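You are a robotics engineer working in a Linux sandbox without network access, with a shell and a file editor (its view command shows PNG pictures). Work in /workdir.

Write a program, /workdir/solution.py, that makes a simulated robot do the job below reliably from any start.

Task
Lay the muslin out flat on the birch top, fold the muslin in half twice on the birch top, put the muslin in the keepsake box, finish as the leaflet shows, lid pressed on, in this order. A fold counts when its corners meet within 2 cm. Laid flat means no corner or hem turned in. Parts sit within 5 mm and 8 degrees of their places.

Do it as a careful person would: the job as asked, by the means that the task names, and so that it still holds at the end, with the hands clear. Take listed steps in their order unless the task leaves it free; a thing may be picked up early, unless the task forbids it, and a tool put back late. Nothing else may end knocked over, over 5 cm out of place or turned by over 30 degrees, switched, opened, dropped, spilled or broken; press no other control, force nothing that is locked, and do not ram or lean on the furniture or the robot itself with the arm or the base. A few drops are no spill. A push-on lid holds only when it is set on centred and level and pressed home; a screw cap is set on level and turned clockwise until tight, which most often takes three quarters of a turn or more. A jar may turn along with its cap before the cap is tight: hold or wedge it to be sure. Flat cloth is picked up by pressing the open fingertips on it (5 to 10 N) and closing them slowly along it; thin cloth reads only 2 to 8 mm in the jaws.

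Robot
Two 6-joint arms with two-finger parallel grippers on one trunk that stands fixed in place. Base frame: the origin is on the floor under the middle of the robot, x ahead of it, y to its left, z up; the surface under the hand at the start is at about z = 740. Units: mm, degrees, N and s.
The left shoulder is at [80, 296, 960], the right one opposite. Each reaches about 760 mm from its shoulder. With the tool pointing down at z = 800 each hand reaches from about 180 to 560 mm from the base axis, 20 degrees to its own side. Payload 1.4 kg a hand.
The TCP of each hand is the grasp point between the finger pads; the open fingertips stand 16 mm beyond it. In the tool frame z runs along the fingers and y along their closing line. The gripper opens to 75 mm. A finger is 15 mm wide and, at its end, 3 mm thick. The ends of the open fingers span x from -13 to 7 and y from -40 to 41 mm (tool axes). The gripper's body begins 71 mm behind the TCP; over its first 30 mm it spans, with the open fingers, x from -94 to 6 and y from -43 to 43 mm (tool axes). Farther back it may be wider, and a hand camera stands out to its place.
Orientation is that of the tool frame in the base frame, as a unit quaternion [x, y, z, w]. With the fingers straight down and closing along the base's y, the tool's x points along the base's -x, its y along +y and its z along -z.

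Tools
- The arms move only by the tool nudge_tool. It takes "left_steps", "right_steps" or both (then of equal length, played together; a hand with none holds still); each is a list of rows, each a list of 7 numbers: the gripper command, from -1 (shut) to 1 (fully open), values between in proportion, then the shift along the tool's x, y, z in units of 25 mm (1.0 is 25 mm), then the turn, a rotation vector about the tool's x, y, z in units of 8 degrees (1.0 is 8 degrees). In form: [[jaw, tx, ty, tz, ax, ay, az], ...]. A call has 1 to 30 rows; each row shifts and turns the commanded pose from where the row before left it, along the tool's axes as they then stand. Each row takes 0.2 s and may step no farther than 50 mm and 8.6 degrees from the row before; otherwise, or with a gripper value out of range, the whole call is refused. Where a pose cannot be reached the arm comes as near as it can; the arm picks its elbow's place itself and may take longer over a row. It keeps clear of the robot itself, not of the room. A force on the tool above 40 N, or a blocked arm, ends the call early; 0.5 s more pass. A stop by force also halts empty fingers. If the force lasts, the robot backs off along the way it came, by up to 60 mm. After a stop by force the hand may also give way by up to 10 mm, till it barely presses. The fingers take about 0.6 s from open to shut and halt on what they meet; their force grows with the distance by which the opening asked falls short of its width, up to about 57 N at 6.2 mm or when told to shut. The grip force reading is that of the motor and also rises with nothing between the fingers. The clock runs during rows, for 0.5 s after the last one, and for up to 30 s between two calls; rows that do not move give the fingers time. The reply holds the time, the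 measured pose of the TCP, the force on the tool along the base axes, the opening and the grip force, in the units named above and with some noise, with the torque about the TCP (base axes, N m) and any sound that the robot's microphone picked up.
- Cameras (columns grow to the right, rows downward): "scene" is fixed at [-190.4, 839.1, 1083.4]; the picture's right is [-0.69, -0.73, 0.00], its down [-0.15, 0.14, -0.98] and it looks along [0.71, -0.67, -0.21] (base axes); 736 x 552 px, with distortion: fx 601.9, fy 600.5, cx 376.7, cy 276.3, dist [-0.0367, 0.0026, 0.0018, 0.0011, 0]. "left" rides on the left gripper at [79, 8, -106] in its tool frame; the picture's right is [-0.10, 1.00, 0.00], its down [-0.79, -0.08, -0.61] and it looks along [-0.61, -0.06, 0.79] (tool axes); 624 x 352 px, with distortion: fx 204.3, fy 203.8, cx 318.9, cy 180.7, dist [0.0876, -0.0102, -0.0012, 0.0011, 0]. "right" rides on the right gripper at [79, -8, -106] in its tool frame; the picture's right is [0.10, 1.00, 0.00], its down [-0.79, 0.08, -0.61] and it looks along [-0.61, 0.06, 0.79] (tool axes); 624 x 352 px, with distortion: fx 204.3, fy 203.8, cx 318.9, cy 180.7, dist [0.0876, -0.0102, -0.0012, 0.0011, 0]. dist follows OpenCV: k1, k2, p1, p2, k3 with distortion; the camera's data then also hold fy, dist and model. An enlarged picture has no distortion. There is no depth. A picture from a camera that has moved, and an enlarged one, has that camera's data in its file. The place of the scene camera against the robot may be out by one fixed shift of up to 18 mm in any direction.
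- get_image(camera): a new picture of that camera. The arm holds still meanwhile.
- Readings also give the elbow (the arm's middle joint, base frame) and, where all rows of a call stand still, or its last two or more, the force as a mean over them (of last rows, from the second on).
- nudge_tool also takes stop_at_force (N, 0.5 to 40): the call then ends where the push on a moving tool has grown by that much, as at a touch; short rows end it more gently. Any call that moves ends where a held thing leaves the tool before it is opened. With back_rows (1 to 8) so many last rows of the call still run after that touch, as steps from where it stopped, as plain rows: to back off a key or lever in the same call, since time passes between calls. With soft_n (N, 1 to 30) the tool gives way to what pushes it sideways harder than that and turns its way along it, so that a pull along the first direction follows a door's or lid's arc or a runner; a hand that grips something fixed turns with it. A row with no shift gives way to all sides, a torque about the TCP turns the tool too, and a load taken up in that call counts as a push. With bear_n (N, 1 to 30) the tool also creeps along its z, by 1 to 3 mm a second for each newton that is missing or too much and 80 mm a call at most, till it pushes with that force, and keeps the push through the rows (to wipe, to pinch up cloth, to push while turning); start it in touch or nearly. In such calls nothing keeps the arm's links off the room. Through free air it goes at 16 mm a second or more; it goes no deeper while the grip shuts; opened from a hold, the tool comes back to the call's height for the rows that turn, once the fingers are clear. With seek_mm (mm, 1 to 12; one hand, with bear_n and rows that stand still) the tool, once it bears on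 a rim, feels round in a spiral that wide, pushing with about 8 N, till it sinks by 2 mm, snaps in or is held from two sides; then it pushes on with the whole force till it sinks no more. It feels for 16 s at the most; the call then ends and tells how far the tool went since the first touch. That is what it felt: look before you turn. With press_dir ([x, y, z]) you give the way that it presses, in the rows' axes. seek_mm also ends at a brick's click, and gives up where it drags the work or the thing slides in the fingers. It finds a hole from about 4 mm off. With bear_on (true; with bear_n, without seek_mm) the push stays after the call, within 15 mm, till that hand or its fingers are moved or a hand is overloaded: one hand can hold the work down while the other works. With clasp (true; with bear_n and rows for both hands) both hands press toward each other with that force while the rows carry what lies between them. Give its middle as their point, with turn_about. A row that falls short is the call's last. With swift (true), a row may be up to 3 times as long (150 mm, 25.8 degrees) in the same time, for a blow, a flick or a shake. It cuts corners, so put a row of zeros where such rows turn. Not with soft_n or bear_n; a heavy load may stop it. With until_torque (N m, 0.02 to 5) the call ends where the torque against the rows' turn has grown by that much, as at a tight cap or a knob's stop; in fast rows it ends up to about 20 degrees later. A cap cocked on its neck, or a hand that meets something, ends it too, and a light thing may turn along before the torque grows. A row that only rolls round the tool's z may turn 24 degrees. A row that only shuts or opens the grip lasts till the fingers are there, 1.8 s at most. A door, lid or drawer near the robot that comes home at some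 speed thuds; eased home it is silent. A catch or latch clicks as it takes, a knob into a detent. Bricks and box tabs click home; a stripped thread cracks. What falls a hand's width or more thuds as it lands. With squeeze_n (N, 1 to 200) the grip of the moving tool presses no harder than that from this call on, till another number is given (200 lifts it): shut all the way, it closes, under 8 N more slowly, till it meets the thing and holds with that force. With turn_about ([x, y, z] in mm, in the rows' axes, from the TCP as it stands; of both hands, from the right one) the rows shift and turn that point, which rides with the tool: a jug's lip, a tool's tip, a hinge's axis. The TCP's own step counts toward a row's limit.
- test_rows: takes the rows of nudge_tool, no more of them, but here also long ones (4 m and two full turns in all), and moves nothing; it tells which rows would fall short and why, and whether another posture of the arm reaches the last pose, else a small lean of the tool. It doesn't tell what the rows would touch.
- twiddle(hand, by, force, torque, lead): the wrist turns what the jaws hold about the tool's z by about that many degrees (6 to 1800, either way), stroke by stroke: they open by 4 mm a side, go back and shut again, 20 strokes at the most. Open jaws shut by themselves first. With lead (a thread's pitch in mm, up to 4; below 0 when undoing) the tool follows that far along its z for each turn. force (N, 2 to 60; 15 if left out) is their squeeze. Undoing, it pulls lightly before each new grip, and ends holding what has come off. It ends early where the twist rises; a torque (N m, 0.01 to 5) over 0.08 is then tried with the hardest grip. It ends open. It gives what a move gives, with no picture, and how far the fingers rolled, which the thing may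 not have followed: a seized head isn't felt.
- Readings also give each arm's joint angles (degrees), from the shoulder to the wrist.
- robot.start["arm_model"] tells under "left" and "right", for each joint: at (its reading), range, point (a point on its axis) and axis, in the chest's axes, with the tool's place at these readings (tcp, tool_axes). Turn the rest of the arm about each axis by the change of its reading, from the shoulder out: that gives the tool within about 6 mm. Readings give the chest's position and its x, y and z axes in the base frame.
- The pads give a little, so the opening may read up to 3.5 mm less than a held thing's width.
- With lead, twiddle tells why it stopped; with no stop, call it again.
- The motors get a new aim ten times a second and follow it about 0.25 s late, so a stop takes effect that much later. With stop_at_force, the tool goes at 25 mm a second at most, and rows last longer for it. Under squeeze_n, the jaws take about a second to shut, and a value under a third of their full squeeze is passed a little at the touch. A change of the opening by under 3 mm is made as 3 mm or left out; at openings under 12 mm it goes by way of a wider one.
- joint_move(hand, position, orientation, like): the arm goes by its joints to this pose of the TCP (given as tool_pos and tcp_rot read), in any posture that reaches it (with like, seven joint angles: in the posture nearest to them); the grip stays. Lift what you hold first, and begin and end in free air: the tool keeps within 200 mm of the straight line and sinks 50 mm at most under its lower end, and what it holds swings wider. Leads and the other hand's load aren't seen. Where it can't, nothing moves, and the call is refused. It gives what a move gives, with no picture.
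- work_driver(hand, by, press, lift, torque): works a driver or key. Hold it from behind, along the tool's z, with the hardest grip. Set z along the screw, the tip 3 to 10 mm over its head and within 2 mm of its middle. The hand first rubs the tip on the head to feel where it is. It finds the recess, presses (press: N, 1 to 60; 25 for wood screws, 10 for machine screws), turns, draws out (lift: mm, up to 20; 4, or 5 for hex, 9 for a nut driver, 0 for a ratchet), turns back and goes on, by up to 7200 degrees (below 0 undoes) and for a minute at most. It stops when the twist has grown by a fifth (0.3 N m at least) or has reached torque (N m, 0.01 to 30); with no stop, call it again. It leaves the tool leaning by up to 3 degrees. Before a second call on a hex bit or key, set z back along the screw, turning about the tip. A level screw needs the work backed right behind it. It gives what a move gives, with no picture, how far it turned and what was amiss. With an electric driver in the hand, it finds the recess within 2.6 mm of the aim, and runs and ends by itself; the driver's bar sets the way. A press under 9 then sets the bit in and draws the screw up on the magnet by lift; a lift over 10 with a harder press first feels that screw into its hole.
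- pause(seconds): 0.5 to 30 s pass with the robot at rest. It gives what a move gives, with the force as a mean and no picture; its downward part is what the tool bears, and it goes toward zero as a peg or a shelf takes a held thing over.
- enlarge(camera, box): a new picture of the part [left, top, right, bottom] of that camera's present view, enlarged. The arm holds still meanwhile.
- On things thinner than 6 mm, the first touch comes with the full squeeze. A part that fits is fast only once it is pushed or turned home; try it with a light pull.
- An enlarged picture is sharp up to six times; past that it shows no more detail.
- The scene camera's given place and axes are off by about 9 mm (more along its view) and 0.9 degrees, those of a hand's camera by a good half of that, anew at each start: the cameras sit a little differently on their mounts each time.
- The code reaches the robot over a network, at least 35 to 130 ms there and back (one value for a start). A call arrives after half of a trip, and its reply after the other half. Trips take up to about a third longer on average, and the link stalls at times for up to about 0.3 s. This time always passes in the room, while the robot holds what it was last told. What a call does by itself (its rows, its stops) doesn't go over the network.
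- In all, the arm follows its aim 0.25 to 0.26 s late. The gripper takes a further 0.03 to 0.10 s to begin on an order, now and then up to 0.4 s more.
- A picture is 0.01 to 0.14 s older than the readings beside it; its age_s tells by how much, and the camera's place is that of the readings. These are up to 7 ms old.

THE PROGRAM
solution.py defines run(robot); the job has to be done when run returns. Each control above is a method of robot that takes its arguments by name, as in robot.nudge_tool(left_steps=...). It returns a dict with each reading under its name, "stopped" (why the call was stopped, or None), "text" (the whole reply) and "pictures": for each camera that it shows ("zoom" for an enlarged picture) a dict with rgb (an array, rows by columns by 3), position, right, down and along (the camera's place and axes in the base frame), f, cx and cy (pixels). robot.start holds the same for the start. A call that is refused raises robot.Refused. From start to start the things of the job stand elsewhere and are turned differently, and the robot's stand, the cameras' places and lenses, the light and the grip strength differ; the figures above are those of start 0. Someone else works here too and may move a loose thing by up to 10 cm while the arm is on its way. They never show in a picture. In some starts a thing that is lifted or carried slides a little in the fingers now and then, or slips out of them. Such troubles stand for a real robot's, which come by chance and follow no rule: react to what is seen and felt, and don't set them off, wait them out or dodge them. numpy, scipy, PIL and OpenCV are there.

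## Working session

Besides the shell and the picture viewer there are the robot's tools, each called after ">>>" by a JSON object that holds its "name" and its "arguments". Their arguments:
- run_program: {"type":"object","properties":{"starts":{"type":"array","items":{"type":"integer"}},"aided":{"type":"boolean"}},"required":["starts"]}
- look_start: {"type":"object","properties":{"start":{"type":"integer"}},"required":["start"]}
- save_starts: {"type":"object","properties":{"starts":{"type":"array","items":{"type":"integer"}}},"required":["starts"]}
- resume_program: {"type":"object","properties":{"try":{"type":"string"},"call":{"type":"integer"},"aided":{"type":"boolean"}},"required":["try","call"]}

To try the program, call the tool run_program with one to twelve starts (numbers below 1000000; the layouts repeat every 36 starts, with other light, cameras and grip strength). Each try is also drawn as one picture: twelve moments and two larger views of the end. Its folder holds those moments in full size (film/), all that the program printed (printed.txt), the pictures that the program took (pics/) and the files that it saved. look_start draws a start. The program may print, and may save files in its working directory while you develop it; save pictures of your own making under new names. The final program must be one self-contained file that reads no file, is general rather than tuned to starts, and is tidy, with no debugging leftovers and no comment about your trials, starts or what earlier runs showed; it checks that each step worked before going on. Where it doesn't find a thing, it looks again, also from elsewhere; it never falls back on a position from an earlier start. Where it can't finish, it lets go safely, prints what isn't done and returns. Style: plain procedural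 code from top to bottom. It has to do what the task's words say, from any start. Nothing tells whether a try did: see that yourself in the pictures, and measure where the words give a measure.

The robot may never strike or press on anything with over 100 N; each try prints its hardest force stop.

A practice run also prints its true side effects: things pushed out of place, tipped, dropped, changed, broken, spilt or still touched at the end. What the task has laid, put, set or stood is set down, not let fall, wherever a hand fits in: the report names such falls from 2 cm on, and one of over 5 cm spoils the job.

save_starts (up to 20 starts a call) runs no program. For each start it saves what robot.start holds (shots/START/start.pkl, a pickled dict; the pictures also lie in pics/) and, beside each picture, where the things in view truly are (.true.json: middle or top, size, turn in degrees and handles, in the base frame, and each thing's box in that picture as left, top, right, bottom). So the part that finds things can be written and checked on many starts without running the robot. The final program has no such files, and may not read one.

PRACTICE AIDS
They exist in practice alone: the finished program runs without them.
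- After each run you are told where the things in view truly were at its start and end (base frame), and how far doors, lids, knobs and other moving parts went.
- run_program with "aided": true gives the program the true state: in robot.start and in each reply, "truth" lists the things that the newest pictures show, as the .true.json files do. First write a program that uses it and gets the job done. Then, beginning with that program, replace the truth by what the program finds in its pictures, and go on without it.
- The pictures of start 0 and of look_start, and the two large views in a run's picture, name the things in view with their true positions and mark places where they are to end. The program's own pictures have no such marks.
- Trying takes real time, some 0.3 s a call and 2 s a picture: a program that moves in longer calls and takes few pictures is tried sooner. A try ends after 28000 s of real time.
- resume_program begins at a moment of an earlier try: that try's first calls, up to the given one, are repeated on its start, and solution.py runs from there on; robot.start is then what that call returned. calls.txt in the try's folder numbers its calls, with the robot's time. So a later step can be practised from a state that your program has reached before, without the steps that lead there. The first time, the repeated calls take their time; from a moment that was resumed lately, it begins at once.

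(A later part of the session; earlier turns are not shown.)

```bash
cd /workdir && cat src/p4_parts.py src/p5_job.py
```

```text
# ---------------------------------------------------------------- finding the parts

STANDING = (10, 10, 2, 4, 4, 10)                    # how far a pose may be off: shifts and turns
FALLEN = (15, 15, 12, 15, 15, 15)
LEVEL = (15, 15, .7, .1, .1, 10)
IN_HAND = (4, 4, 3, 5, 5, 5)


def over(name, points, margin=0.):
    """Which points lie within a thing's outline, seen from above."""
    return np.all(abs((points - THINGS[name][0]) @ THINGS[name][1])[..., :2] < np.divide(SIZE[name][:2], 2) + margin, -1)


def resting_heights(name, points):
    """About how high a thing would stand at these points."""
    if name == 'box':
        return np.full(points.shape[:-1], TABLE)
    in_box = {'lid': 62, 'tray': 38}.get(name) or np.where('tray' in THINGS and over('tray', points), 44, 14)
    return TABLE + np.where(over('box', points), in_box, 3)


def roundness(view, pixels, radius):
    """How well the picture's edges run round each point of a grid, at that many cells from it."""
    slopes = [np.gradient(cv2.GaussianBlur(np.log(sample(view['rgb'][..., i], pixels) + .1), (0, 0), .6)) for i in (0, 2)]
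    field = sum((a + 1j * b) ** 2 for a, b in slopes) / (sum(a * a + b * b for a, b in slopes) + .002)
    local = ground((0, 0), (24, 24), 0, 1)[..., :2] @ [1, 1j]
    ring = (abs(abs(local) - radius) < .8) * np.exp(2j * np.angle(local))
    return sum(cv2.filter2D(part(field), -1, part(ring) / abs(ring).sum()) for part in (np.real, np.imag))


def search(name, views):
    """The pose in which a thing best explains the views, wherever on the table, and how well (up to 1)."""
    size, step, own = np.array(SIZE[name]), 6. if COLOUR[name] == 'blue' else 2.5, COLOUR[name]
    grid = ground(STATE['home'][0] + [55, -320, 0], (430, 970), TABLE, step)
    grid[..., 2] = resting_heights(name, grid)
    pixels = [project(view, grid + size[2] * (.5 if name == 'brick' else .95) * Z) for view in views]
    others = {'blue': ['wood'], 'red': ['wood', 'white', 'blue', 'green']}.get(own, ['wood', 'blue', 'green', 'red'])
    votes = np.array([np.where(sample(colour(view, own), at) > 0, 1, -1 * np.any(
        [sample(colour(view, hue), at) > 0 for hue in others], 0)) for view, at in zip(views, pixels)])
    evidence = np.float32(votes.sum(0) / np.maximum(abs(votes).sum(0), 1))
    alike = {'box': 'lid', 'lid': 'box', 'tin': 'tray'}.get(name)
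    if alike and not over('box', THINGS['tray' if name == 'tin' else 'lid'][0], 108 * (name != 'tin')):
        evidence[over(alike, grid)] = 0
    local, matches = ground((0, 0), [2 * step * np.ceil(size.max() * .75 / step + 6)] * 2, 0, step), {}
    for yaw in range(0, SYMMETRY[name], 6 if size.max() > 100 else 15):
        beyond = np.max((abs(local @ turn(yaw * Z)) - size / 2)[..., :2], -1) + step * (name == 'tin')
        inside, ring = beyond < 0, (beyond > 2 * step) & (beyond < 5 * step)
        pattern = np.float32(inside / inside.sum() - ring / ring.sum()) / 2
        matches[yaw] = cv2.filter2D(evidence, -1, pattern, borderType=cv2.BORDER_CONSTANT)
    if name == 'tin':
        rings = [cv2.dilate(roundness(view, at, size[0] / 2 / step), np.ones((3, 3))) for view, at in zip(views, pixels)]
        matches[0] = np.where(over('box', grid), np.mean(rings, 0) * (evidence > 0) * .8, matches[0])
    yaw = max(matches, key=lambda yaw: matches[yaw].max())
    return (grid.reshape(-1, 3)[matches[yaw].argmax()], turn(wrap(yaw, SYMMETRY[name]) * Z)), matches[yaw].max()


def fit(name, views, pose, spread, reaches=(9, 7, 5, 3, 3)):
    """Moves a pose until the thing's outline lies on its borders, in the last view's frame. None if they don't bear it out."""
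    spread = np.r_[spread, .4, 1.5 * np.tile(BACKLASH, len(views) - 1)]
    x = np.zeros(len(spread))

    def eyes(x):
        return [camera(view, None, play) for view, play in zip(views, [*x[7:].reshape(-1, 6), 0])]

    def view_gaps(x):
        return [gaps(view, part, nudged(pose, x), eye) + x[6] for view, part, eye in zip(views, seen, eyes(x))]

    for reach in reaches:
        seen = [seen_borders(view, name, nudged(pose, x), eye, reach) for view, eye in zip(views, eyes(x))]
        x = improve(lambda x: (np.concatenate(view_gaps(x)), x / spread), x, reach / 5)
    counts = [np.sum(abs(gap) < 1.2) for gap in view_gaps(x)]
    STATE['fit'] = [int(c) for c in counts], [len(g) for g in view_gaps(x)], round(float(x[6]), 2)
    return nudged(pose, x) if counts[-1] >= 18 and sum(counts) >= 20 * len(views) else None


def look(hand, target, yaw, back=135):
    """A picture, taken facing about along yaw, that shows the target just short of the fingertips."""
    tries = [(splay, pitch, roll) for splay in range(-45, 46, 15) for pitch in range(-32, 50, 8) for roll in (0, 12, 24)]
    for splay, pitch, roll in sorted(tries, key=lambda option: np.dot(np.square(option), (1, 1, 2))):
        rotation = downward(yaw + splay, pitch, -roll)
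        pose = target - rotation @ [25 - back / 3, 0, back], rotation
        if reachable(hand, pose, 5) and clear(pose, 75, 20):
            move(hand, pose, jaw=75, rest=2)
            break
    return picture(hand)


def doubt(name, pose):
    return LEVEL if name == 'box' else FALLEN if over('box', pose[0], SIZE[name][1] / 2) else STANDING


def recognise(name, views):
    pose, match = search(name, views)
    STATE['match'] = match
    pose = match > .35 and fit(name, views, pose, doubt(name, pose))
    if pose:
        THINGS[name] = pose
    return bool(pose)


def locate(hand, name):
    """Looks for a thing where it was last seen and then all over the hand's side. Gives the views that show it."""
    home = STATE['home'][0]
    places = [(THINGS[name][0] + SIZE[name][2] / 2 * Z, 200 if COLOUR[name] == 'blue' else 135)] if name in THINGS else []
    places += [(home + [x, y, 0], 200) for y in {'left': (-260, 0), 'right': (-620, -340)}[hand] for x in (180, 30)]
    for target, back in places:
        views = [look(hand, target, azimuth(hand, target) / 2 + splay, back) for splay in (-20, 20)]
        if recognise(name, views):
            return views
    return None


# ---------------------------------------------------------------- carrying the parts

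GRIPS = {                                           # how high the fingers end; the thing's width at each yaw of the hand
    'tray': (7, {0: 49.3, 180: 49.3}), 'brick': (12, {0: 25, 90: 45, 180: 25, 270: 45}),
    'tin': (12, dict.fromkeys(range(0, 360, 15), 41)), 'lid': (27, dict.fromkeys(range(0, 360, 15), 27.5))}


def upright(pose):
    return pose[0], turn(bearing(pose[1][:, 0]) * Z)


def facing(rotation):
    return bearing(rotation[:, 1]) - 90


def grasp_options(hand, name, final):
    """Ways of taking a thing, each with a cost: the hand's pose, the thing's width there, and the opening."""
    (height, widths), (position, rotation) = GRIPS[name], THINGS[name]
    for side, width in widths.items():
        yaw = bearing(rotation[:, 0]) + side
        away, crosswise = wrap(yaw - azimuth(hand, position)), width > min(widths.values())
        if abs(away) > 115 or final and crosswise:
            continue
        ends = placed(height * Z, THINGS[name]) - 8 * (name == 'tray') * heading(yaw)
        cost = 400 * crosswise + (wrap(yaw) if final else away / 2) ** 2 / 10
        for pitch in range(-40, 41, 5):
            for roll in (0, -8, 8, -16, 16, -24, 24):
                axes = downward(yaw, pitch, roll)
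                for room, extra in ((26, 0), (14, 300)):
                    yield cost + extra + pitch ** 2 + 6 * roll ** 2, (ends - axes @ [0, 0, FINGERTIP], axes), width, min(width + room, 75)


def plan(hand, name, goal, final):
    """A way of taking a thing, and the thing's pose at the goal, that the arm reaches with room to spare."""
    start = upright(THINGS[name])
    period = SYMMETRY[name] if final or COLOUR[name] in ('blue', 'white') else 15

    def free(pose, jaw):
        return reachable(hand, pose, 5) and reachable(hand, (pose[0] + 45 * Z, pose[1]), 2) and clear(pose, jaw, 3, name)

    for _, grasp, width, jaw in sorted(grasp_options(hand, name, final), key=lambda option: option[0]):
        if free(grasp, jaw):
            spins = [goal[1] @ turn(k * Z) @ start[1].T for k in range(0, 360, period)]
            spin = min(spins, key=lambda spin: abs(wrap(facing(spin @ grasp[1]) - (not final) * azimuth(hand, goal[0]) / 2)))
            end = goal[0] + spin @ (grasp[0] - start[0]), spin @ grasp[1]
            if reachable(hand, end, 5) if final else free(end, jaw):
                return grasp, width, jaw, (goal[0], spin @ start[1])
    raise RuntimeError(f'the {name} lies out of reach')


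def lower(hand, pose, beyond=0.):
    """Lowers the hand in short steps to that pose, or beyond it, till it is held up. Gives how much too high it stays."""
    before = where(hand)[0][2], aimed(hand)[0][2]
    while aimed(hand)[0][2] > before[1] - 13:
        z = where(hand)[0][2]
        rest = z - pose[0][2] + beyond
        step = min(rest, np.clip(rest - 30, 4, 12))
        if rest < 1.5 or not move(hand, corrected(hand, (at_height(pose[0], z - step), pose[1])), step=8):
            break
        if where(hand)[0][2] < before[0] - 2:
            before = where(hand)[0][2], aimed(hand)[0][2]
    return where(hand)[0][2] - pose[0][2]


def holds(hand):
    return JAW[hand] == 0 and abs(opening(hand) + 1 - STATE['width']) < 4.5


def note_grasp(hand, pose):
    position, rotation = where(hand)
    STATE['grasp'] = rotation.T @ (pose[0] - position), rotation.T @ pose[1]


def in_hand(hand):
    """Where the held thing is."""
    pose = where(hand)
    return placed(STATE['grasp'][0], pose), pose[1] @ STATE['grasp'][1]


def hand_for(pose, above=0.):
    """The hand's pose that brings the held thing to that pose, or so far above it."""
    rotation = pose[1] @ STATE['grasp'][1].T
    return pose[0] + above * Z - rotation @ STATE['grasp'][0], rotation


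def release(hand, room):
    grip([hand], min(STATE['width'] + room, 75))
    shift(hand, at_height(0 * X, where(hand)[0][2] - aimed(hand)[0][2] + 30), step=10)
    lift([hand], 60)


def take(hand, name, goal, final=False):
    """Finds a thing and takes it. Gives the pose that it is to have at the goal, or None."""
    views = locate(hand, name)
    if not views:
        return None
    grasp, _, jaw, _ = plan(hand, name, goal, final)
    move(hand, raised(hand, grasp, 100), raised(hand, grasp, 50), jaw=jaw, rest=2)
    seen = fit(name, views + [picture(hand)], THINGS[name], doubt(name, THINGS[name]), (5, 3, 3))
    if not seen:
        return None
    THINGS[name] = seen
    grasp, STATE['width'], jaw, goal = plan(hand, name, goal, final)
    move(hand, raised(hand, grasp, 50), raised(hand, grasp, 30), step=20, jaw=jaw)
    if lower(hand, grasp) < 5:
        grip([hand], 0)
        note_grasp(hand, upright(seen))
    if holds(hand):
        return goal
    release(hand, jaw - STATE['width'])
    return None


def carry(hand, name, *poses):
    """Moves the hand through these poses. False, with the hand lifted, if the thing has slipped out of it."""
    for pose in poses:
        move(hand, leaning(hand, *pose), step=22)
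        position, rotation = upright(in_hand(hand))
        THINGS[name] = at_height(position, resting_heights(name, position)), rotation
        if not holds(hand):
            release(hand, 20)
            return False
    return True


def set_down(hand, name, goal):
    """Carries the held thing low over the table to that pose and sets it down."""
    height = 90 if over('box', THINGS[name][0], SIZE[name][1] / 2) else 42
    up = at_height(aimed(hand)[0], hand_for(goal, height)[0][2]), aimed(hand)[1]
    if not carry(hand, name, up, hand_for(goal, height), hand_for(goal, 18)):
        return False
    lower(hand, hand_for(goal), 12)
    release(hand, 20)
    THINGS[name] = goal
    return True


def bring(name, spot):
    """Has the right hand set a thing down at that spot."""
    for _ in range(5):
        goal = take('right', name, (spot, np.eye(3)))
        if goal and set_down('right', name, goal):
            park('right')
            return
    raise RuntimeError(f'the {name} could not be moved')


# ---------------------------------------------------------------- packing

SEATS = {'tray': (69.5, 0, 36), 'tin': (69.5, 0, 39.5), 'brick': (69, 81.2, 39.5), 'lid': (0, 0, 55)}
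ENTRIES = {'tray': 70, 'tin': 56, 'brick': 56, 'lid': 70}


def seat(name, like=None):
    """A part's place in the box, turned as nearly like that pose as its symmetry allows."""
    yaw = wrap(bearing(THINGS['box'][1][:, 0]), 90)
    spin = 0 if like is None else bearing(like[1][:, 0]) - yaw
    position = placed(SEATS[name], (THINGS['box'][0], turn(yaw * Z)))
    return position, turn((yaw + spin - wrap(spin, SYMMETRY[name])) * Z)


def look_at_held(name):
    """Notes from a picture how the held part truly sits in the hand, and where the box is, if that shows."""
    view = picture('left')
    seen = fit(name, [view], in_hand('left'), IN_HAND)
    if seen:
        note_grasp('left', seen)
    say('    held', bool(seen), STATE['fit'], STATE['grasp'][0])
    THINGS['box'] = fit('box', [view], THINGS['box'], (1.5, 4, .5, .1, .1, 1)) or THINGS['box']
    say('    box', STATE['fit'], THINGS['box'][0])


def insert(name, goal):
    """Lines the held part up over its place and lowers it. True if it has come down all the way."""
    above = ENTRIES[name] + 14 - SEATS[name][2]
    for _ in range(4):
        home_in({'left': hand_for(goal, above)}, .8, 2)
        look_at_held(name)
        goal = seat(name, goal)
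        say('   off', in_hand('left')[0] - goal[0], turn_vector(in_hand('left')[1] @ goal[1].T))
        if np.all(abs(in_hand('left')[0] - goal[0])[:2] < [2, .6]) or not holds('left'):
            break
    high = holds('left') and lower('left', hand_for(goal), 10)
    say('   lowered', high, in_hand('left')[0] - goal[0]); picture('left'); report(name)
    return holds('left') and high < 4


def press_home():
    """Pushes the held lid down, harder and harder, until it snaps on."""
    for _ in range(8):
        if STATE['snapped'] or not shift('left', -8 * Z, step=8, rest=1):
            break
    say('   pressed', where('left')[0] - aimed('left')[0], STATE['reply']['left_wrist_force'])
    return STATE['snapped']


def seated(name):
    """Whether the part is seen to sit in its place."""
    views = [look('left', seat(name)[0] + SIZE[name][2] * Z, yaw, 170 if name == 'lid' else 120) for yaw in (-25, 15)]
    THINGS['box'] = fit('box', views, THINGS['box'], LEVEL) or THINGS['box']
    goal = seat(name)
    seen = fit(name, views, goal, (3, 3, 4, 6, 6, 4), (6, 4, 3, 3))
    say('   seated?', STATE['fit'], seen and (seen[0] - goal[0], turn_vector(seen[1] @ goal[1].T))); report(name, 'PACKED')
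    THINGS[name] = seen or goal
    return bool(seen) and np.linalg.norm(seen[0] - goal[0]) < 5 and np.linalg.norm(turn_vector(seen[1] @ goal[1].T)) < 7


def pack(name):
    """Takes a part with the left hand and sets it in its place. True if it then sits there."""
    goal = take('left', name, seat(name), True)
    if not goal:
        return False
    hover, inside = hand_for(goal, 90 - SEATS[name][2]), over('box', THINGS[name][0], SIZE[name][1] / 2)
    if not carry('left', name, raised('left', aimed('left'), 25)):
        return False
    look_at_held(name)
    beside = hover[0] + (placed([0, -125 - SIZE[name][1] / 2, 0], THINGS['box']) - goal[0])[1] * Y
    if not carry('left', name, (at_height(aimed('left')[0] if inside else beside, hover[0][2]), hover[1]), hover):
        return False
    STATE['snapped'] = False
    for _ in range(3):
        if not carry('left', name, hand_for(goal, ENTRIES[name] + 14 - SEATS[name][2])):
            return False
        if insert(name, goal):
            pressed = name != 'lid' or press_home()
            release('left', 6)
            return seated(name) and pressed
    if holds('left'):
        set_down('left', name, (STATE['middle'], goal[1]))
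    return False


def put_in_place(name):
    bring(name, STATE['middle'])
    for _ in range(5):
        if not over('box', THINGS['lid'][0], 108):
            locate('left', 'box')
        if pack(name):
            park('left')
            return
    raise RuntimeError(f'the {name} is not in its place')


# ---------------------------------------------------------------- the job

def slide_box(spot):
    """Draws the box along the table to that spot by its right wall."""
    for attempt in range(4):
        if not locate('left', 'box'):
            break
        position, rotation = THINGS['box'] = THINGS['box'][0], seat('lid')[1]
        if distance(position, spot) < 12 and abs(bearing(rotation[:, 0])) < 4:
            park('left')
            return
        grasp = pitched('left', placed([-10, -102, 52], THINGS['box']), bearing(rotation[:, 0]))
        move('left', raised('left', grasp, 100), raised('left', grasp, 40), jaw=30)
        if lower('left', grasp) < 8:
            grip(['left'], 0)
            note_grasp('left', THINGS['box'])
            goal = hand_for((spot, np.eye(3)))
            move('left', corrected('left', goal, 1), step=15)
            home_in({'left': goal}, 3, 2)
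            THINGS['box'] = upright((at_height(in_hand('left')[0], TABLE), in_hand('left')[1]))
            grip(['left'], 30)
        lift(['left'], 60)
    raise RuntimeError('the box could not be moved')


def clear_lane():
    """Moves the lid to the right and the box to the left, which leaves room for the muslin between them."""
    home = STATE['home'][0]
    for name in ('tray', 'tin', 'brick'):
        if not locate('right', name):
            raise RuntimeError(f'the {name} was not found')
    x = max(home[0] - 65, 265)
    y = max([home[1] - 560] + [THINGS[name][0][1] + 148 for name in ('tin', 'brick') if THINGS[name][0][0] < x + 146])
    bring('lid', np.array([x, y, TABLE + 5]))
    tray_end = placed([[x, y, 0] for x in (-28, 28) for y in (-100, 100)], THINGS['tray'])[:, 1].max()
    STATE['lane'] = np.array([max(home[0] - 105, 255), max(home[1] - 225, tray_end + 170), TABLE])
    STATE['middle'] = np.array([max(home[0] - 25, 320), max(home[1] - 315, -20), TABLE])
    slide_box(home + 110 * Y)
```

>>> {"name": "run_program", "arguments": {"starts": [23,26,7,5,33,34,35,8], "aided": true}}

```text
start 23: the program ran to its end; ended at 359 s after 340 calls; force stops 0; side effects: none; picture: runs/071_start23/film.png
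truly, at the start (base frame, mm): muslin middle [514.0, 36.0, 760.0], its own corners [[420.0, 51.0, 746.0], [469.0, -14.0, 741.0], [594.0, -5.0, 742.0], [529.0, 127.0, 740.0]], 23% lying open; birch top top [536.0, -5.0, 740.0], turned -90.0 degrees; keepsake box inside top [375.0, 315.0, 744.0], turned -90.0 degrees; little tray middle [560.0, -224.0, 756.0], turned -92.0 degrees; tooth tin middle [559.0, -388.0, 758.0], turned -82.0 degrees; toy brick middle [362.0, -454.0, 756.0], turned 43.0 degrees; keepsake lid middle [371.0, -279.0, 769.0], turned -82.0 degrees; keepsake box middle [375.0, 315.0, 775.0], turned -90.0 degrees; lid board middle [422.0, -297.0, 743.0], turned -82.0 degrees
truly, at the end (base frame, mm): muslin middle [573.0, 89.0, 756.0], its own corners [[465.0, 127.0, 741.0], [552.0, 12.0, 742.0], [643.0, 67.0, 741.0], [538.0, 171.0, 741.0]], 26% lying open; birch top top [536.0, -5.0, 740.0], turned -90.0 degrees; keepsake box inside top [378.0, 318.0, 744.0], turned -90.0 degrees; little tray middle [447.0, 319.0, 786.0], turned -90.0 degrees; tooth tin middle [446.0, 319.0, 792.0], turned -37.0 degrees; toy brick middle [362.0, -454.0, 756.0], turned 43.0 degrees; keepsake lid middle [310.0, -243.0, 768.0], turned -90.0 degrees; lid board middle [422.0, -297.0, 743.0], turned -82.0 degrees; keepsake box middle [378.0, 318.0, 775.0], turned -90.0 degrees; room light switch middle [300.0, -483.0, 1150.0], slid to -0.0 (shut 0.0, open 4.0); leaflet middle [739.0, -224.0, 873.0], turned -87.0 degrees
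truly, parts that move: room light switch slides from 0 (shut) to 4 (open) mm: -0 at the start, -0 to -0 on the way, -0 at the end
EXC RuntimeError: the brick lies out of reach

start 26: the program ran to its end; ended at 450 s after 422 calls; force stops 0; side effects: none; picture: runs/071_start26/film.png
truly, at the start (base frame, mm): muslin middle [486.0, 31.0, 763.0], its own corners [[399.0, 41.0, 744.0], [445.0, -4.0, 741.0], [539.0, -44.0, 748.0], [494.0, 129.0, 743.0]], 21% lying open; birch top top [536.0, -5.0, 740.0], turned -90.0 degrees; keepsake box inside top [375.0, 315.0, 744.0], turned -90.0 degrees; little tray middle [599.0, -212.0, 755.0], turned 87.0 degrees; tooth tin middle [599.0, -374.0, 757.0], turned -76.0 degrees; toy brick middle [502.0, -390.0, 758.0], turned -15.0 degrees; keepsake lid middle [388.0, -153.0, 769.0], turned 66.0 degrees; keepsake box middle [375.0, 315.0, 775.0], turned -90.0 degrees; lid board middle [433.0, -262.0, 743.0], turned -90.0 degrees; pink baby t-shirt middle [741.0, 88.0, 770.0], its own corners (two of the hem, then the upper outer ends) [[681.0, 52.0, 742.0], [722.0, 73.0, 741.0], [817.0, 38.0, 744.0], [698.0, 179.0, 741.0]], the middle of its top edge [816.0, 132.0, 749.0], 24% lying open
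truly, at the end (base frame, mm): muslin middle [569.0, 89.0, 757.0], its own corners [[475.0, 120.0, 743.0], [535.0, 40.0, 741.0], [653.0, 63.0, 760.0], [538.0, 191.0, 741.0]], 23% lying open; birch top top [536.0, -5.0, 740.0], turned -90.0 degrees; keepsake box inside top [375.0, 319.0, 744.0], turned -89.0 degrees; little tray middle [445.0, 320.0, 786.0], turned 91.0 degrees; tooth tin middle [447.0, 318.0, 792.0], turned -30.0 degrees; toy brick middle [441.0, 400.0, 792.0], turned 91.0 degrees; keepsake lid middle [312.0, -242.0, 769.0], turned 90.0 degrees; keepsake box middle [375.0, 319.0, 775.0], turned -89.0 degrees; lid board middle [433.0, -262.0, 743.0], turned -90.0 degrees; leaflet middle [749.0, 470.0, 873.0], turned -90.0 degrees
EXC RuntimeError: the brick lies out of reach

start 7: the program ran to its end; ended at 531 s after 504 calls; force stops 1, the hardest at 40 N; side effects: none; picture: runs/071_start7/film.png
truly, at the start (base frame, mm): muslin middle [476.0, -52.0, 760.0], its own corners [[388.0, -30.0, 741.0], [432.0, -102.0, 741.0], [533.0, -80.0, 741.0], [506.0, 37.0, 740.0]], 22% lying open; birch top top [536.0, -105.0, 740.0], turned -90.0 degrees; keepsake box inside top [375.0, 215.0, 744.0], turned -90.0 degrees; little tray middle [584.0, -333.0, 756.0], turned -93.0 degrees; tooth tin middle [572.0, -475.0, 758.0], turned -93.0 degrees; toy brick middle [423.0, -502.0, 756.0], turned 139.0 degrees; keepsake lid middle [383.0, -271.0, 769.0], turned 11.0 degrees; keepsake box middle [375.0, 215.0, 775.0], turned -90.0 degrees; lid board middle [456.0, -358.0, 743.0], turned -93.0 degrees
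truly, at the end (base frame, mm): muslin middle [579.0, -14.0, 755.0], its own corners [[482.0, 33.0, 741.0], [549.0, -68.0, 741.0], [655.0, -45.0, 747.0], [626.0, 78.0, 741.0]], 26% lying open; birch top top [536.0, -105.0, 740.0], turned -90.0 degrees; keepsake box inside top [377.0, 222.0, 744.0], turned -90.0 degrees; little tray middle [446.0, 224.0, 786.0], turned -90.0 degrees; tooth tin middle [448.0, 222.0, 792.0], turned -63.0 degrees; toy brick middle [443.0, 304.0, 792.0], turned -90.0 degrees; keepsake lid middle [312.0, -342.0, 769.0], turned 0.0 degrees; keepsake box middle [377.0, 222.0, 775.0], turned -90.0 degrees; lid board middle [456.0, -358.0, 743.0], turned -93.0 degrees; leaflet middle [749.0, 370.0, 873.0], turned -90.0 degrees
EXC RuntimeError: the brick lies out of reach

start 5: the program ran to its end; ended at 607 s after 583 calls; force stops 0; side effects: none; picture: runs/071_start5/film.png
truly, at the start (base frame, mm): muslin middle [499.0, -53.0, 762.0], its own corners [[408.0, -51.0, 745.0], [457.0, -103.0, 741.0], [556.0, -121.0, 747.0], [508.0, 37.0, 741.0]], 21% lying open; birch top top [536.0, -105.0, 740.0], turned -90.0 degrees; keepsake box inside top [375.0, 215.0, 744.0], turned -90.0 degrees; little tray middle [582.0, -334.0, 756.0], turned -92.0 degrees; tooth tin middle [530.0, -485.0, 758.0], turned 79.0 degrees; toy brick middle [609.0, -488.0, 758.0], turned 168.0 degrees; keepsake lid middle [389.0, -266.0, 769.0], turned 14.0 degrees; keepsake box middle [375.0, 215.0, 775.0], turned -90.0 degrees; lid board middle [455.0, -361.0, 743.0], turned -92.0 degrees
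truly, at the end (base frame, mm): muslin middle [563.0, 11.0, 753.0], its own corners [[483.0, -34.0, 741.0], [529.0, -41.0, 743.0], [649.0, -21.0, 741.0], [553.0, 119.0, 741.0]], 23% lying open; birch top top [536.0, -105.0, 740.0], turned -90.0 degrees; keepsake box inside top [367.0, 220.0, 744.0], turned -89.0 degrees; little tray middle [429.0, -37.0, 750.0], turned -94.0 degrees; tooth tin middle [425.0, -36.0, 756.0], turned 117.0 degrees; toy brick middle [431.0, 4.0, 760.0], turned 81.0 degrees; keepsake lid middle [313.0, -342.0, 769.0], turned 0.0 degrees; keepsake box middle [367.0, 220.0, 775.0], turned -89.0 degrees; lid board middle [455.0, -360.0, 743.0], turned -92.0 degrees; pink baby t-shirt middle [741.0, -12.0, 770.0], its own corners (two of the hem, then the upper outer ends) [[681.0, -48.0, 742.0], [722.0, -27.0, 741.0], [817.0, -62.0, 744.0], [698.0, 79.0, 741.0]], the middle of its top edge [816.0, 32.0, 749.0], 24% lying open
EXC RuntimeError: the brick is not in its place

start 33: the program ran to its end; ended at 548 s after 538 calls; force stops 0; side effects: none; picture: runs/071_start33/film.png
truly, at the start (base frame, mm): muslin middle [388.0, 41.0, 758.0], its own corners [[286.0, 65.0, 744.0], [332.0, -32.0, 741.0], [446.0, -41.0, 742.0], [432.0, 124.0, 741.0]], 27% lying open; birch top top [436.0, -5.0, 740.0], turned -90.0 degrees; keepsake box inside top [275.0, 315.0, 744.0], turned -90.0 degrees; little tray middle [465.0, -157.0, 756.0], turned -91.0 degrees; tooth tin middle [466.0, -319.0, 758.0], turned -78.0 degrees; toy brick middle [326.0, -409.0, 756.0], turned -111.0 degrees; keepsake lid middle [266.0, -228.0, 769.0], turned -173.0 degrees; keepsake box middle [275.0, 315.0, 775.0], turned -90.0 degrees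; lid board middle [338.0, -264.0, 743.0], turned -90.0 degrees; pink baby t-shirt middle [641.0, 88.0, 770.0], its own corners (two of the hem, then the upper outer ends) [[581.0, 52.0, 742.0], [622.0, 73.0, 741.0], [717.0, 38.0, 744.0], [598.0, 179.0, 741.0]], the middle of its top edge [716.0, 132.0, 749.0], 24% lying open; leaflet middle [641.0, -280.0, 873.0], turned -90.0 degrees; leaflet middle [649.0, 470.0, 873.0], turned -90.0 degrees
truly, at the end (base frame, mm): muslin middle [471.0, 96.0, 752.0], its own corners [[333.0, 122.0, 741.0], [530.0, -7.0, 742.0], [545.0, 32.0, 756.0], [531.0, 197.0, 741.0]], 40% lying open; birch top top [436.0, -5.0, 740.0], turned -90.0 degrees; little tray middle [403.0, -6.0, 751.0], turned -83.0 degrees; tooth tin middle [398.0, -4.0, 758.0], turned -36.0 degrees; toy brick middle [397.0, 37.0, 758.0], turned 96.0 degrees; keepsake lid middle [267.0, -243.0, 769.0], turned -180.0 degrees; lid board middle [338.0, -264.0, 743.0], turned -90.0 degrees; pink baby t-shirt middle [641.0, 88.0, 770.0], its own corners (two of the hem, then the upper outer ends) [[581.0, 52.0, 742.0], [622.0, 73.0, 741.0], [717.0, 38.0, 744.0], [598.0, 179.0, 741.0]], the middle of its top edge [716.0, 132.0, 749.0], 24% lying open; keepsake box middle [267.0, 322.0, 775.0], turned -88.0 degrees; leaflet middle [641.0, -280.0, 873.0], turned -90.0 degrees
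truly, parts that move: room light switch slides from 0 (shut) to 4 (open) mm: -0 at the start, -0 to -0 on the way, -0 at the end; pink kit box left side turns from 90 (shut) to 0 (open) degrees: -0 at the start, -0 to -0 on the way, -0 at the end; pink kit box left front ear turns from 90 (shut) to 0 (open) degrees: -0 at the start, -0 to -0 on the way, -0 at the end; pink kit box left back ear turns from 90 (shut) to 0 (open) degrees: 0 at the start, 0 to 0 on the way, 0 at the end; pink kit box front wall turns from 90 (shut) to 0 (open) degrees: -0 at the start, -0 to -0 on the way, -0 at the end; pink kit box back wall turns from 90 (shut) to 0 (open) degrees: -0 at the start, -0 to -0 on the way, -0 at the end; pink kit box left lid wing turns from 90 (shut) to 0 (open) degrees: 0 at the start, 0 to 0 on the way, 0 at the end; pink kit box inner wall turns from 90 (shut) to 0 (open) degrees: -0 at the start, -0 to -0 on the way, -0 at the end
EXC RuntimeError: the brick is not in its place

start 34: the program ran to its end; ended at 368 s after 346 calls; force stops 0; side effects: none; picture: runs/071_start34/film.png
truly, at the start (base frame, mm): muslin middle [390.0, 26.0, 761.0], its own corners [[302.0, 54.0, 744.0], [347.0, -12.0, 741.0], [471.0, -22.0, 742.0], [399.0, 136.0, 741.0]], 24% lying open; birch top top [436.0, -5.0, 740.0], turned -90.0 degrees; keepsake box inside top [275.0, 315.0, 744.0], turned -90.0 degrees; little tray middle [492.0, -262.0, 756.0], turned -91.0 degrees; tooth tin middle [492.0, -417.0, 758.0], turned -119.0 degrees; toy brick middle [387.0, -440.0, 756.0], turned -176.0 degrees; keepsake lid middle [321.0, -204.0, 769.0], turned 84.0 degrees; room light switch middle [200.0, -483.0, 1150.0], slid to -0.0 (shut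 0.0, open 4.0); lid board middle [366.0, -292.0, 743.0], turned -91.0 degrees; keepsake box middle [275.0, 315.0, 775.0], turned -90.0 degrees; leaflet middle [649.0, -275.0, 873.0], turned -90.0 degrees; pink baby t-shirt middle [641.0, 88.0, 770.0], its own corners (two of the hem, then the upper outer ends) [[581.0, 52.0, 742.0], [622.0, 73.0, 741.0], [717.0, 38.0, 744.0], [598.0, 179.0, 741.0]], the middle of its top edge [716.0, 132.0, 749.0], 24% lying open
truly, at the end (base frame, mm): muslin middle [476.0, 93.0, 755.0], its own corners [[374.0, 82.0, 749.0], [443.0, 0.0, 746.0], [564.0, 66.0, 756.0], [453.0, 196.0, 741.0]], 25% lying open; birch top top [436.0, -5.0, 740.0], turned -90.0 degrees; keepsake box inside top [275.0, 316.0, 744.0], turned -90.0 degrees; little tray middle [344.0, 318.0, 786.0], turned -90.0 degrees; tooth tin middle [342.0, 317.0, 792.0], turned -88.0 degrees; toy brick middle [391.0, -477.0, 752.0], turned -180.0 degrees; keepsake lid middle [263.0, -230.0, 769.0], turned 91.0 degrees; lid board middle [364.0, -274.0, 743.0], turned -90.0 degrees; keepsake box middle [275.0, 316.0, 775.0], turned -90.0 degrees; leaflet middle [649.0, -275.0, 873.0], turned -90.0 degrees; room light switch middle [200.0, -483.0, 1150.0], slid to -0.0 (shut 0.0, open 4.0); leaflet middle [649.0, 470.0, 873.0], turned -90.0 degrees
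truly, parts that move: room light switch slides from 0 (shut) to 4 (open) mm: -0 at the start, -0 to -0 on the way, -0 at the end
EXC RuntimeError: the brick lies out of reach

start 35: the program ran to its end; ended at 490 s after 460 calls; force stops 0; side effects: none; picture: runs/071_start35/film.png
truly, at the start (base frame, mm): muslin middle [454.0, 30.0, 763.0], its own corners [[376.0, 71.0, 746.0], [406.0, -23.0, 741.0], [516.0, -47.0, 756.0], [452.0, 115.0, 752.0]], 20% lying open; birch top top [536.0, -5.0, 740.0], turned -90.0 degrees; keepsake box inside top [375.0, 315.0, 744.0], turned -90.0 degrees; little tray middle [566.0, -232.0, 756.0], turned -89.0 degrees; tooth tin middle [583.0, -402.0, 758.0], turned -150.0 degrees; toy brick middle [373.0, -413.0, 756.0], turned 175.0 degrees; keepsake lid middle [392.0, -242.0, 769.0], turned -89.0 degrees; room light switch middle [300.0, -483.0, 1150.0], slid to -0.0 (shut 0.0, open 4.0); keepsake box middle [375.0, 315.0, 775.0], turned -90.0 degrees; lid board middle [441.0, -266.0, 743.0], turned -89.0 degrees
truly, at the end (base frame, mm): muslin middle [579.0, 89.0, 756.0], its own corners [[479.0, 94.0, 741.0], [522.0, 16.0, 741.0], [643.0, 67.0, 745.0], [575.0, 186.0, 741.0]], 24% lying open; birch top top [536.0, -5.0, 740.0], turned -90.0 degrees; keepsake box inside top [379.0, 321.0, 744.0], turned -90.0 degrees; little tray middle [449.0, 320.0, 786.0], turned -90.0 degrees; tooth tin middle [451.0, 319.0, 792.0], turned -104.0 degrees; toy brick middle [446.0, 400.0, 792.0], turned -90.0 degrees; keepsake lid middle [312.0, -242.0, 769.0], turned -90.0 degrees; keepsake box middle [379.0, 321.0, 775.0], turned -90.0 degrees; room light switch middle [300.0, -483.0, 1150.0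], slid to -0.0 (shut 0.0, open 4.0); lid board middle [441.0, -266.0, 743.0], turned -89.0 degrees; leaflet middle [749.0, 470.0, 873.0], turned -90.0 degrees
truly, parts that move: room light switch slides from 0 (shut) to 4 (open) mm: -0 at the start, -0 to -0 on the way, -0 at the end; pink kit box lid flap turns from 90 (shut) to 0 (open) degrees: 0 at the start, 0 to 0 on the way, 0 at the end
EXC RuntimeError: the brick lies out of reach

start 8: the program ran to its end; ended at 830 s after 887 calls; force stops 1, the hardest at 40 N; side effects: none; picture: runs/071_start8/film.png
truly, at the start (base frame, mm): muslin middle [442.0, 42.0, 759.0], its own corners [[354.0, 62.0, 745.0], [389.0, 0.0, 741.0], [499.0, -11.0, 741.0], [450.0, 140.0, 741.0]], 22% lying open; birch top top [536.0, -5.0, 740.0], turned -90.0 degrees; keepsake box inside top [375.0, 315.0, 744.0], turned -90.0 degrees; little tray middle [590.0, -187.0, 756.0], turned 88.0 degrees; tooth tin middle [554.0, -401.0, 758.0], turned -119.0 degrees; toy brick middle [599.0, -337.0, 758.0], turned -117.0 degrees; keepsake lid middle [413.0, -205.0, 769.0], turned 0.0 degrees; keepsake box middle [375.0, 315.0, 775.0], turned -90.0 degrees; lid board middle [461.0, -268.0, 743.0], turned -91.0 degrees
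truly, at the end (base frame, mm): muslin middle [569.0, 81.0, 754.0], its own corners [[463.0, 82.0, 745.0], [567.0, 8.0, 741.0], [632.0, 68.0, 741.0], [542.0, 194.0, 741.0]], 27% lying open; birch top top [536.0, -5.0, 740.0], turned -90.0 degrees; keepsake box inside top [376.0, 317.0, 744.0], turned -90.0 degrees; little tray middle [447.0, 319.0, 786.0], turned 90.0 degrees; tooth tin middle [446.0, 318.0, 792.0], turned -73.0 degrees; toy brick middle [349.0, 1.0, 752.0], turned -90.0 degrees; keepsake lid middle [311.0, -242.0, 769.0], turned 0.0 degrees; room light switch middle [300.0, -483.0, 1150.0], slid to -0.0 (shut 0.0, open 4.0); lid board middle [461.0, -268.0, 743.0], turned -91.0 degrees; keepsake box middle [376.0, 317.0, 775.0], turned -90.0 degrees; pink baby t-shirt middle [741.0, 88.0, 770.0], its own corners (two of the hem, then the upper outer ends) [[681.0, 52.0, 742.0], [722.0, 73.0, 741.0], [817.0, 38.0, 744.0], [698.0, 179.0, 741.0]], the middle of its top edge [816.0, 132.0, 749.0], 24% lying open
truly, parts that move: room light switch slides from 0 (shut) to 4 (open) mm: -0 at the start, -0 to -0 on the way, -0 at the end
EXC RuntimeError: the brick is not in its place
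```

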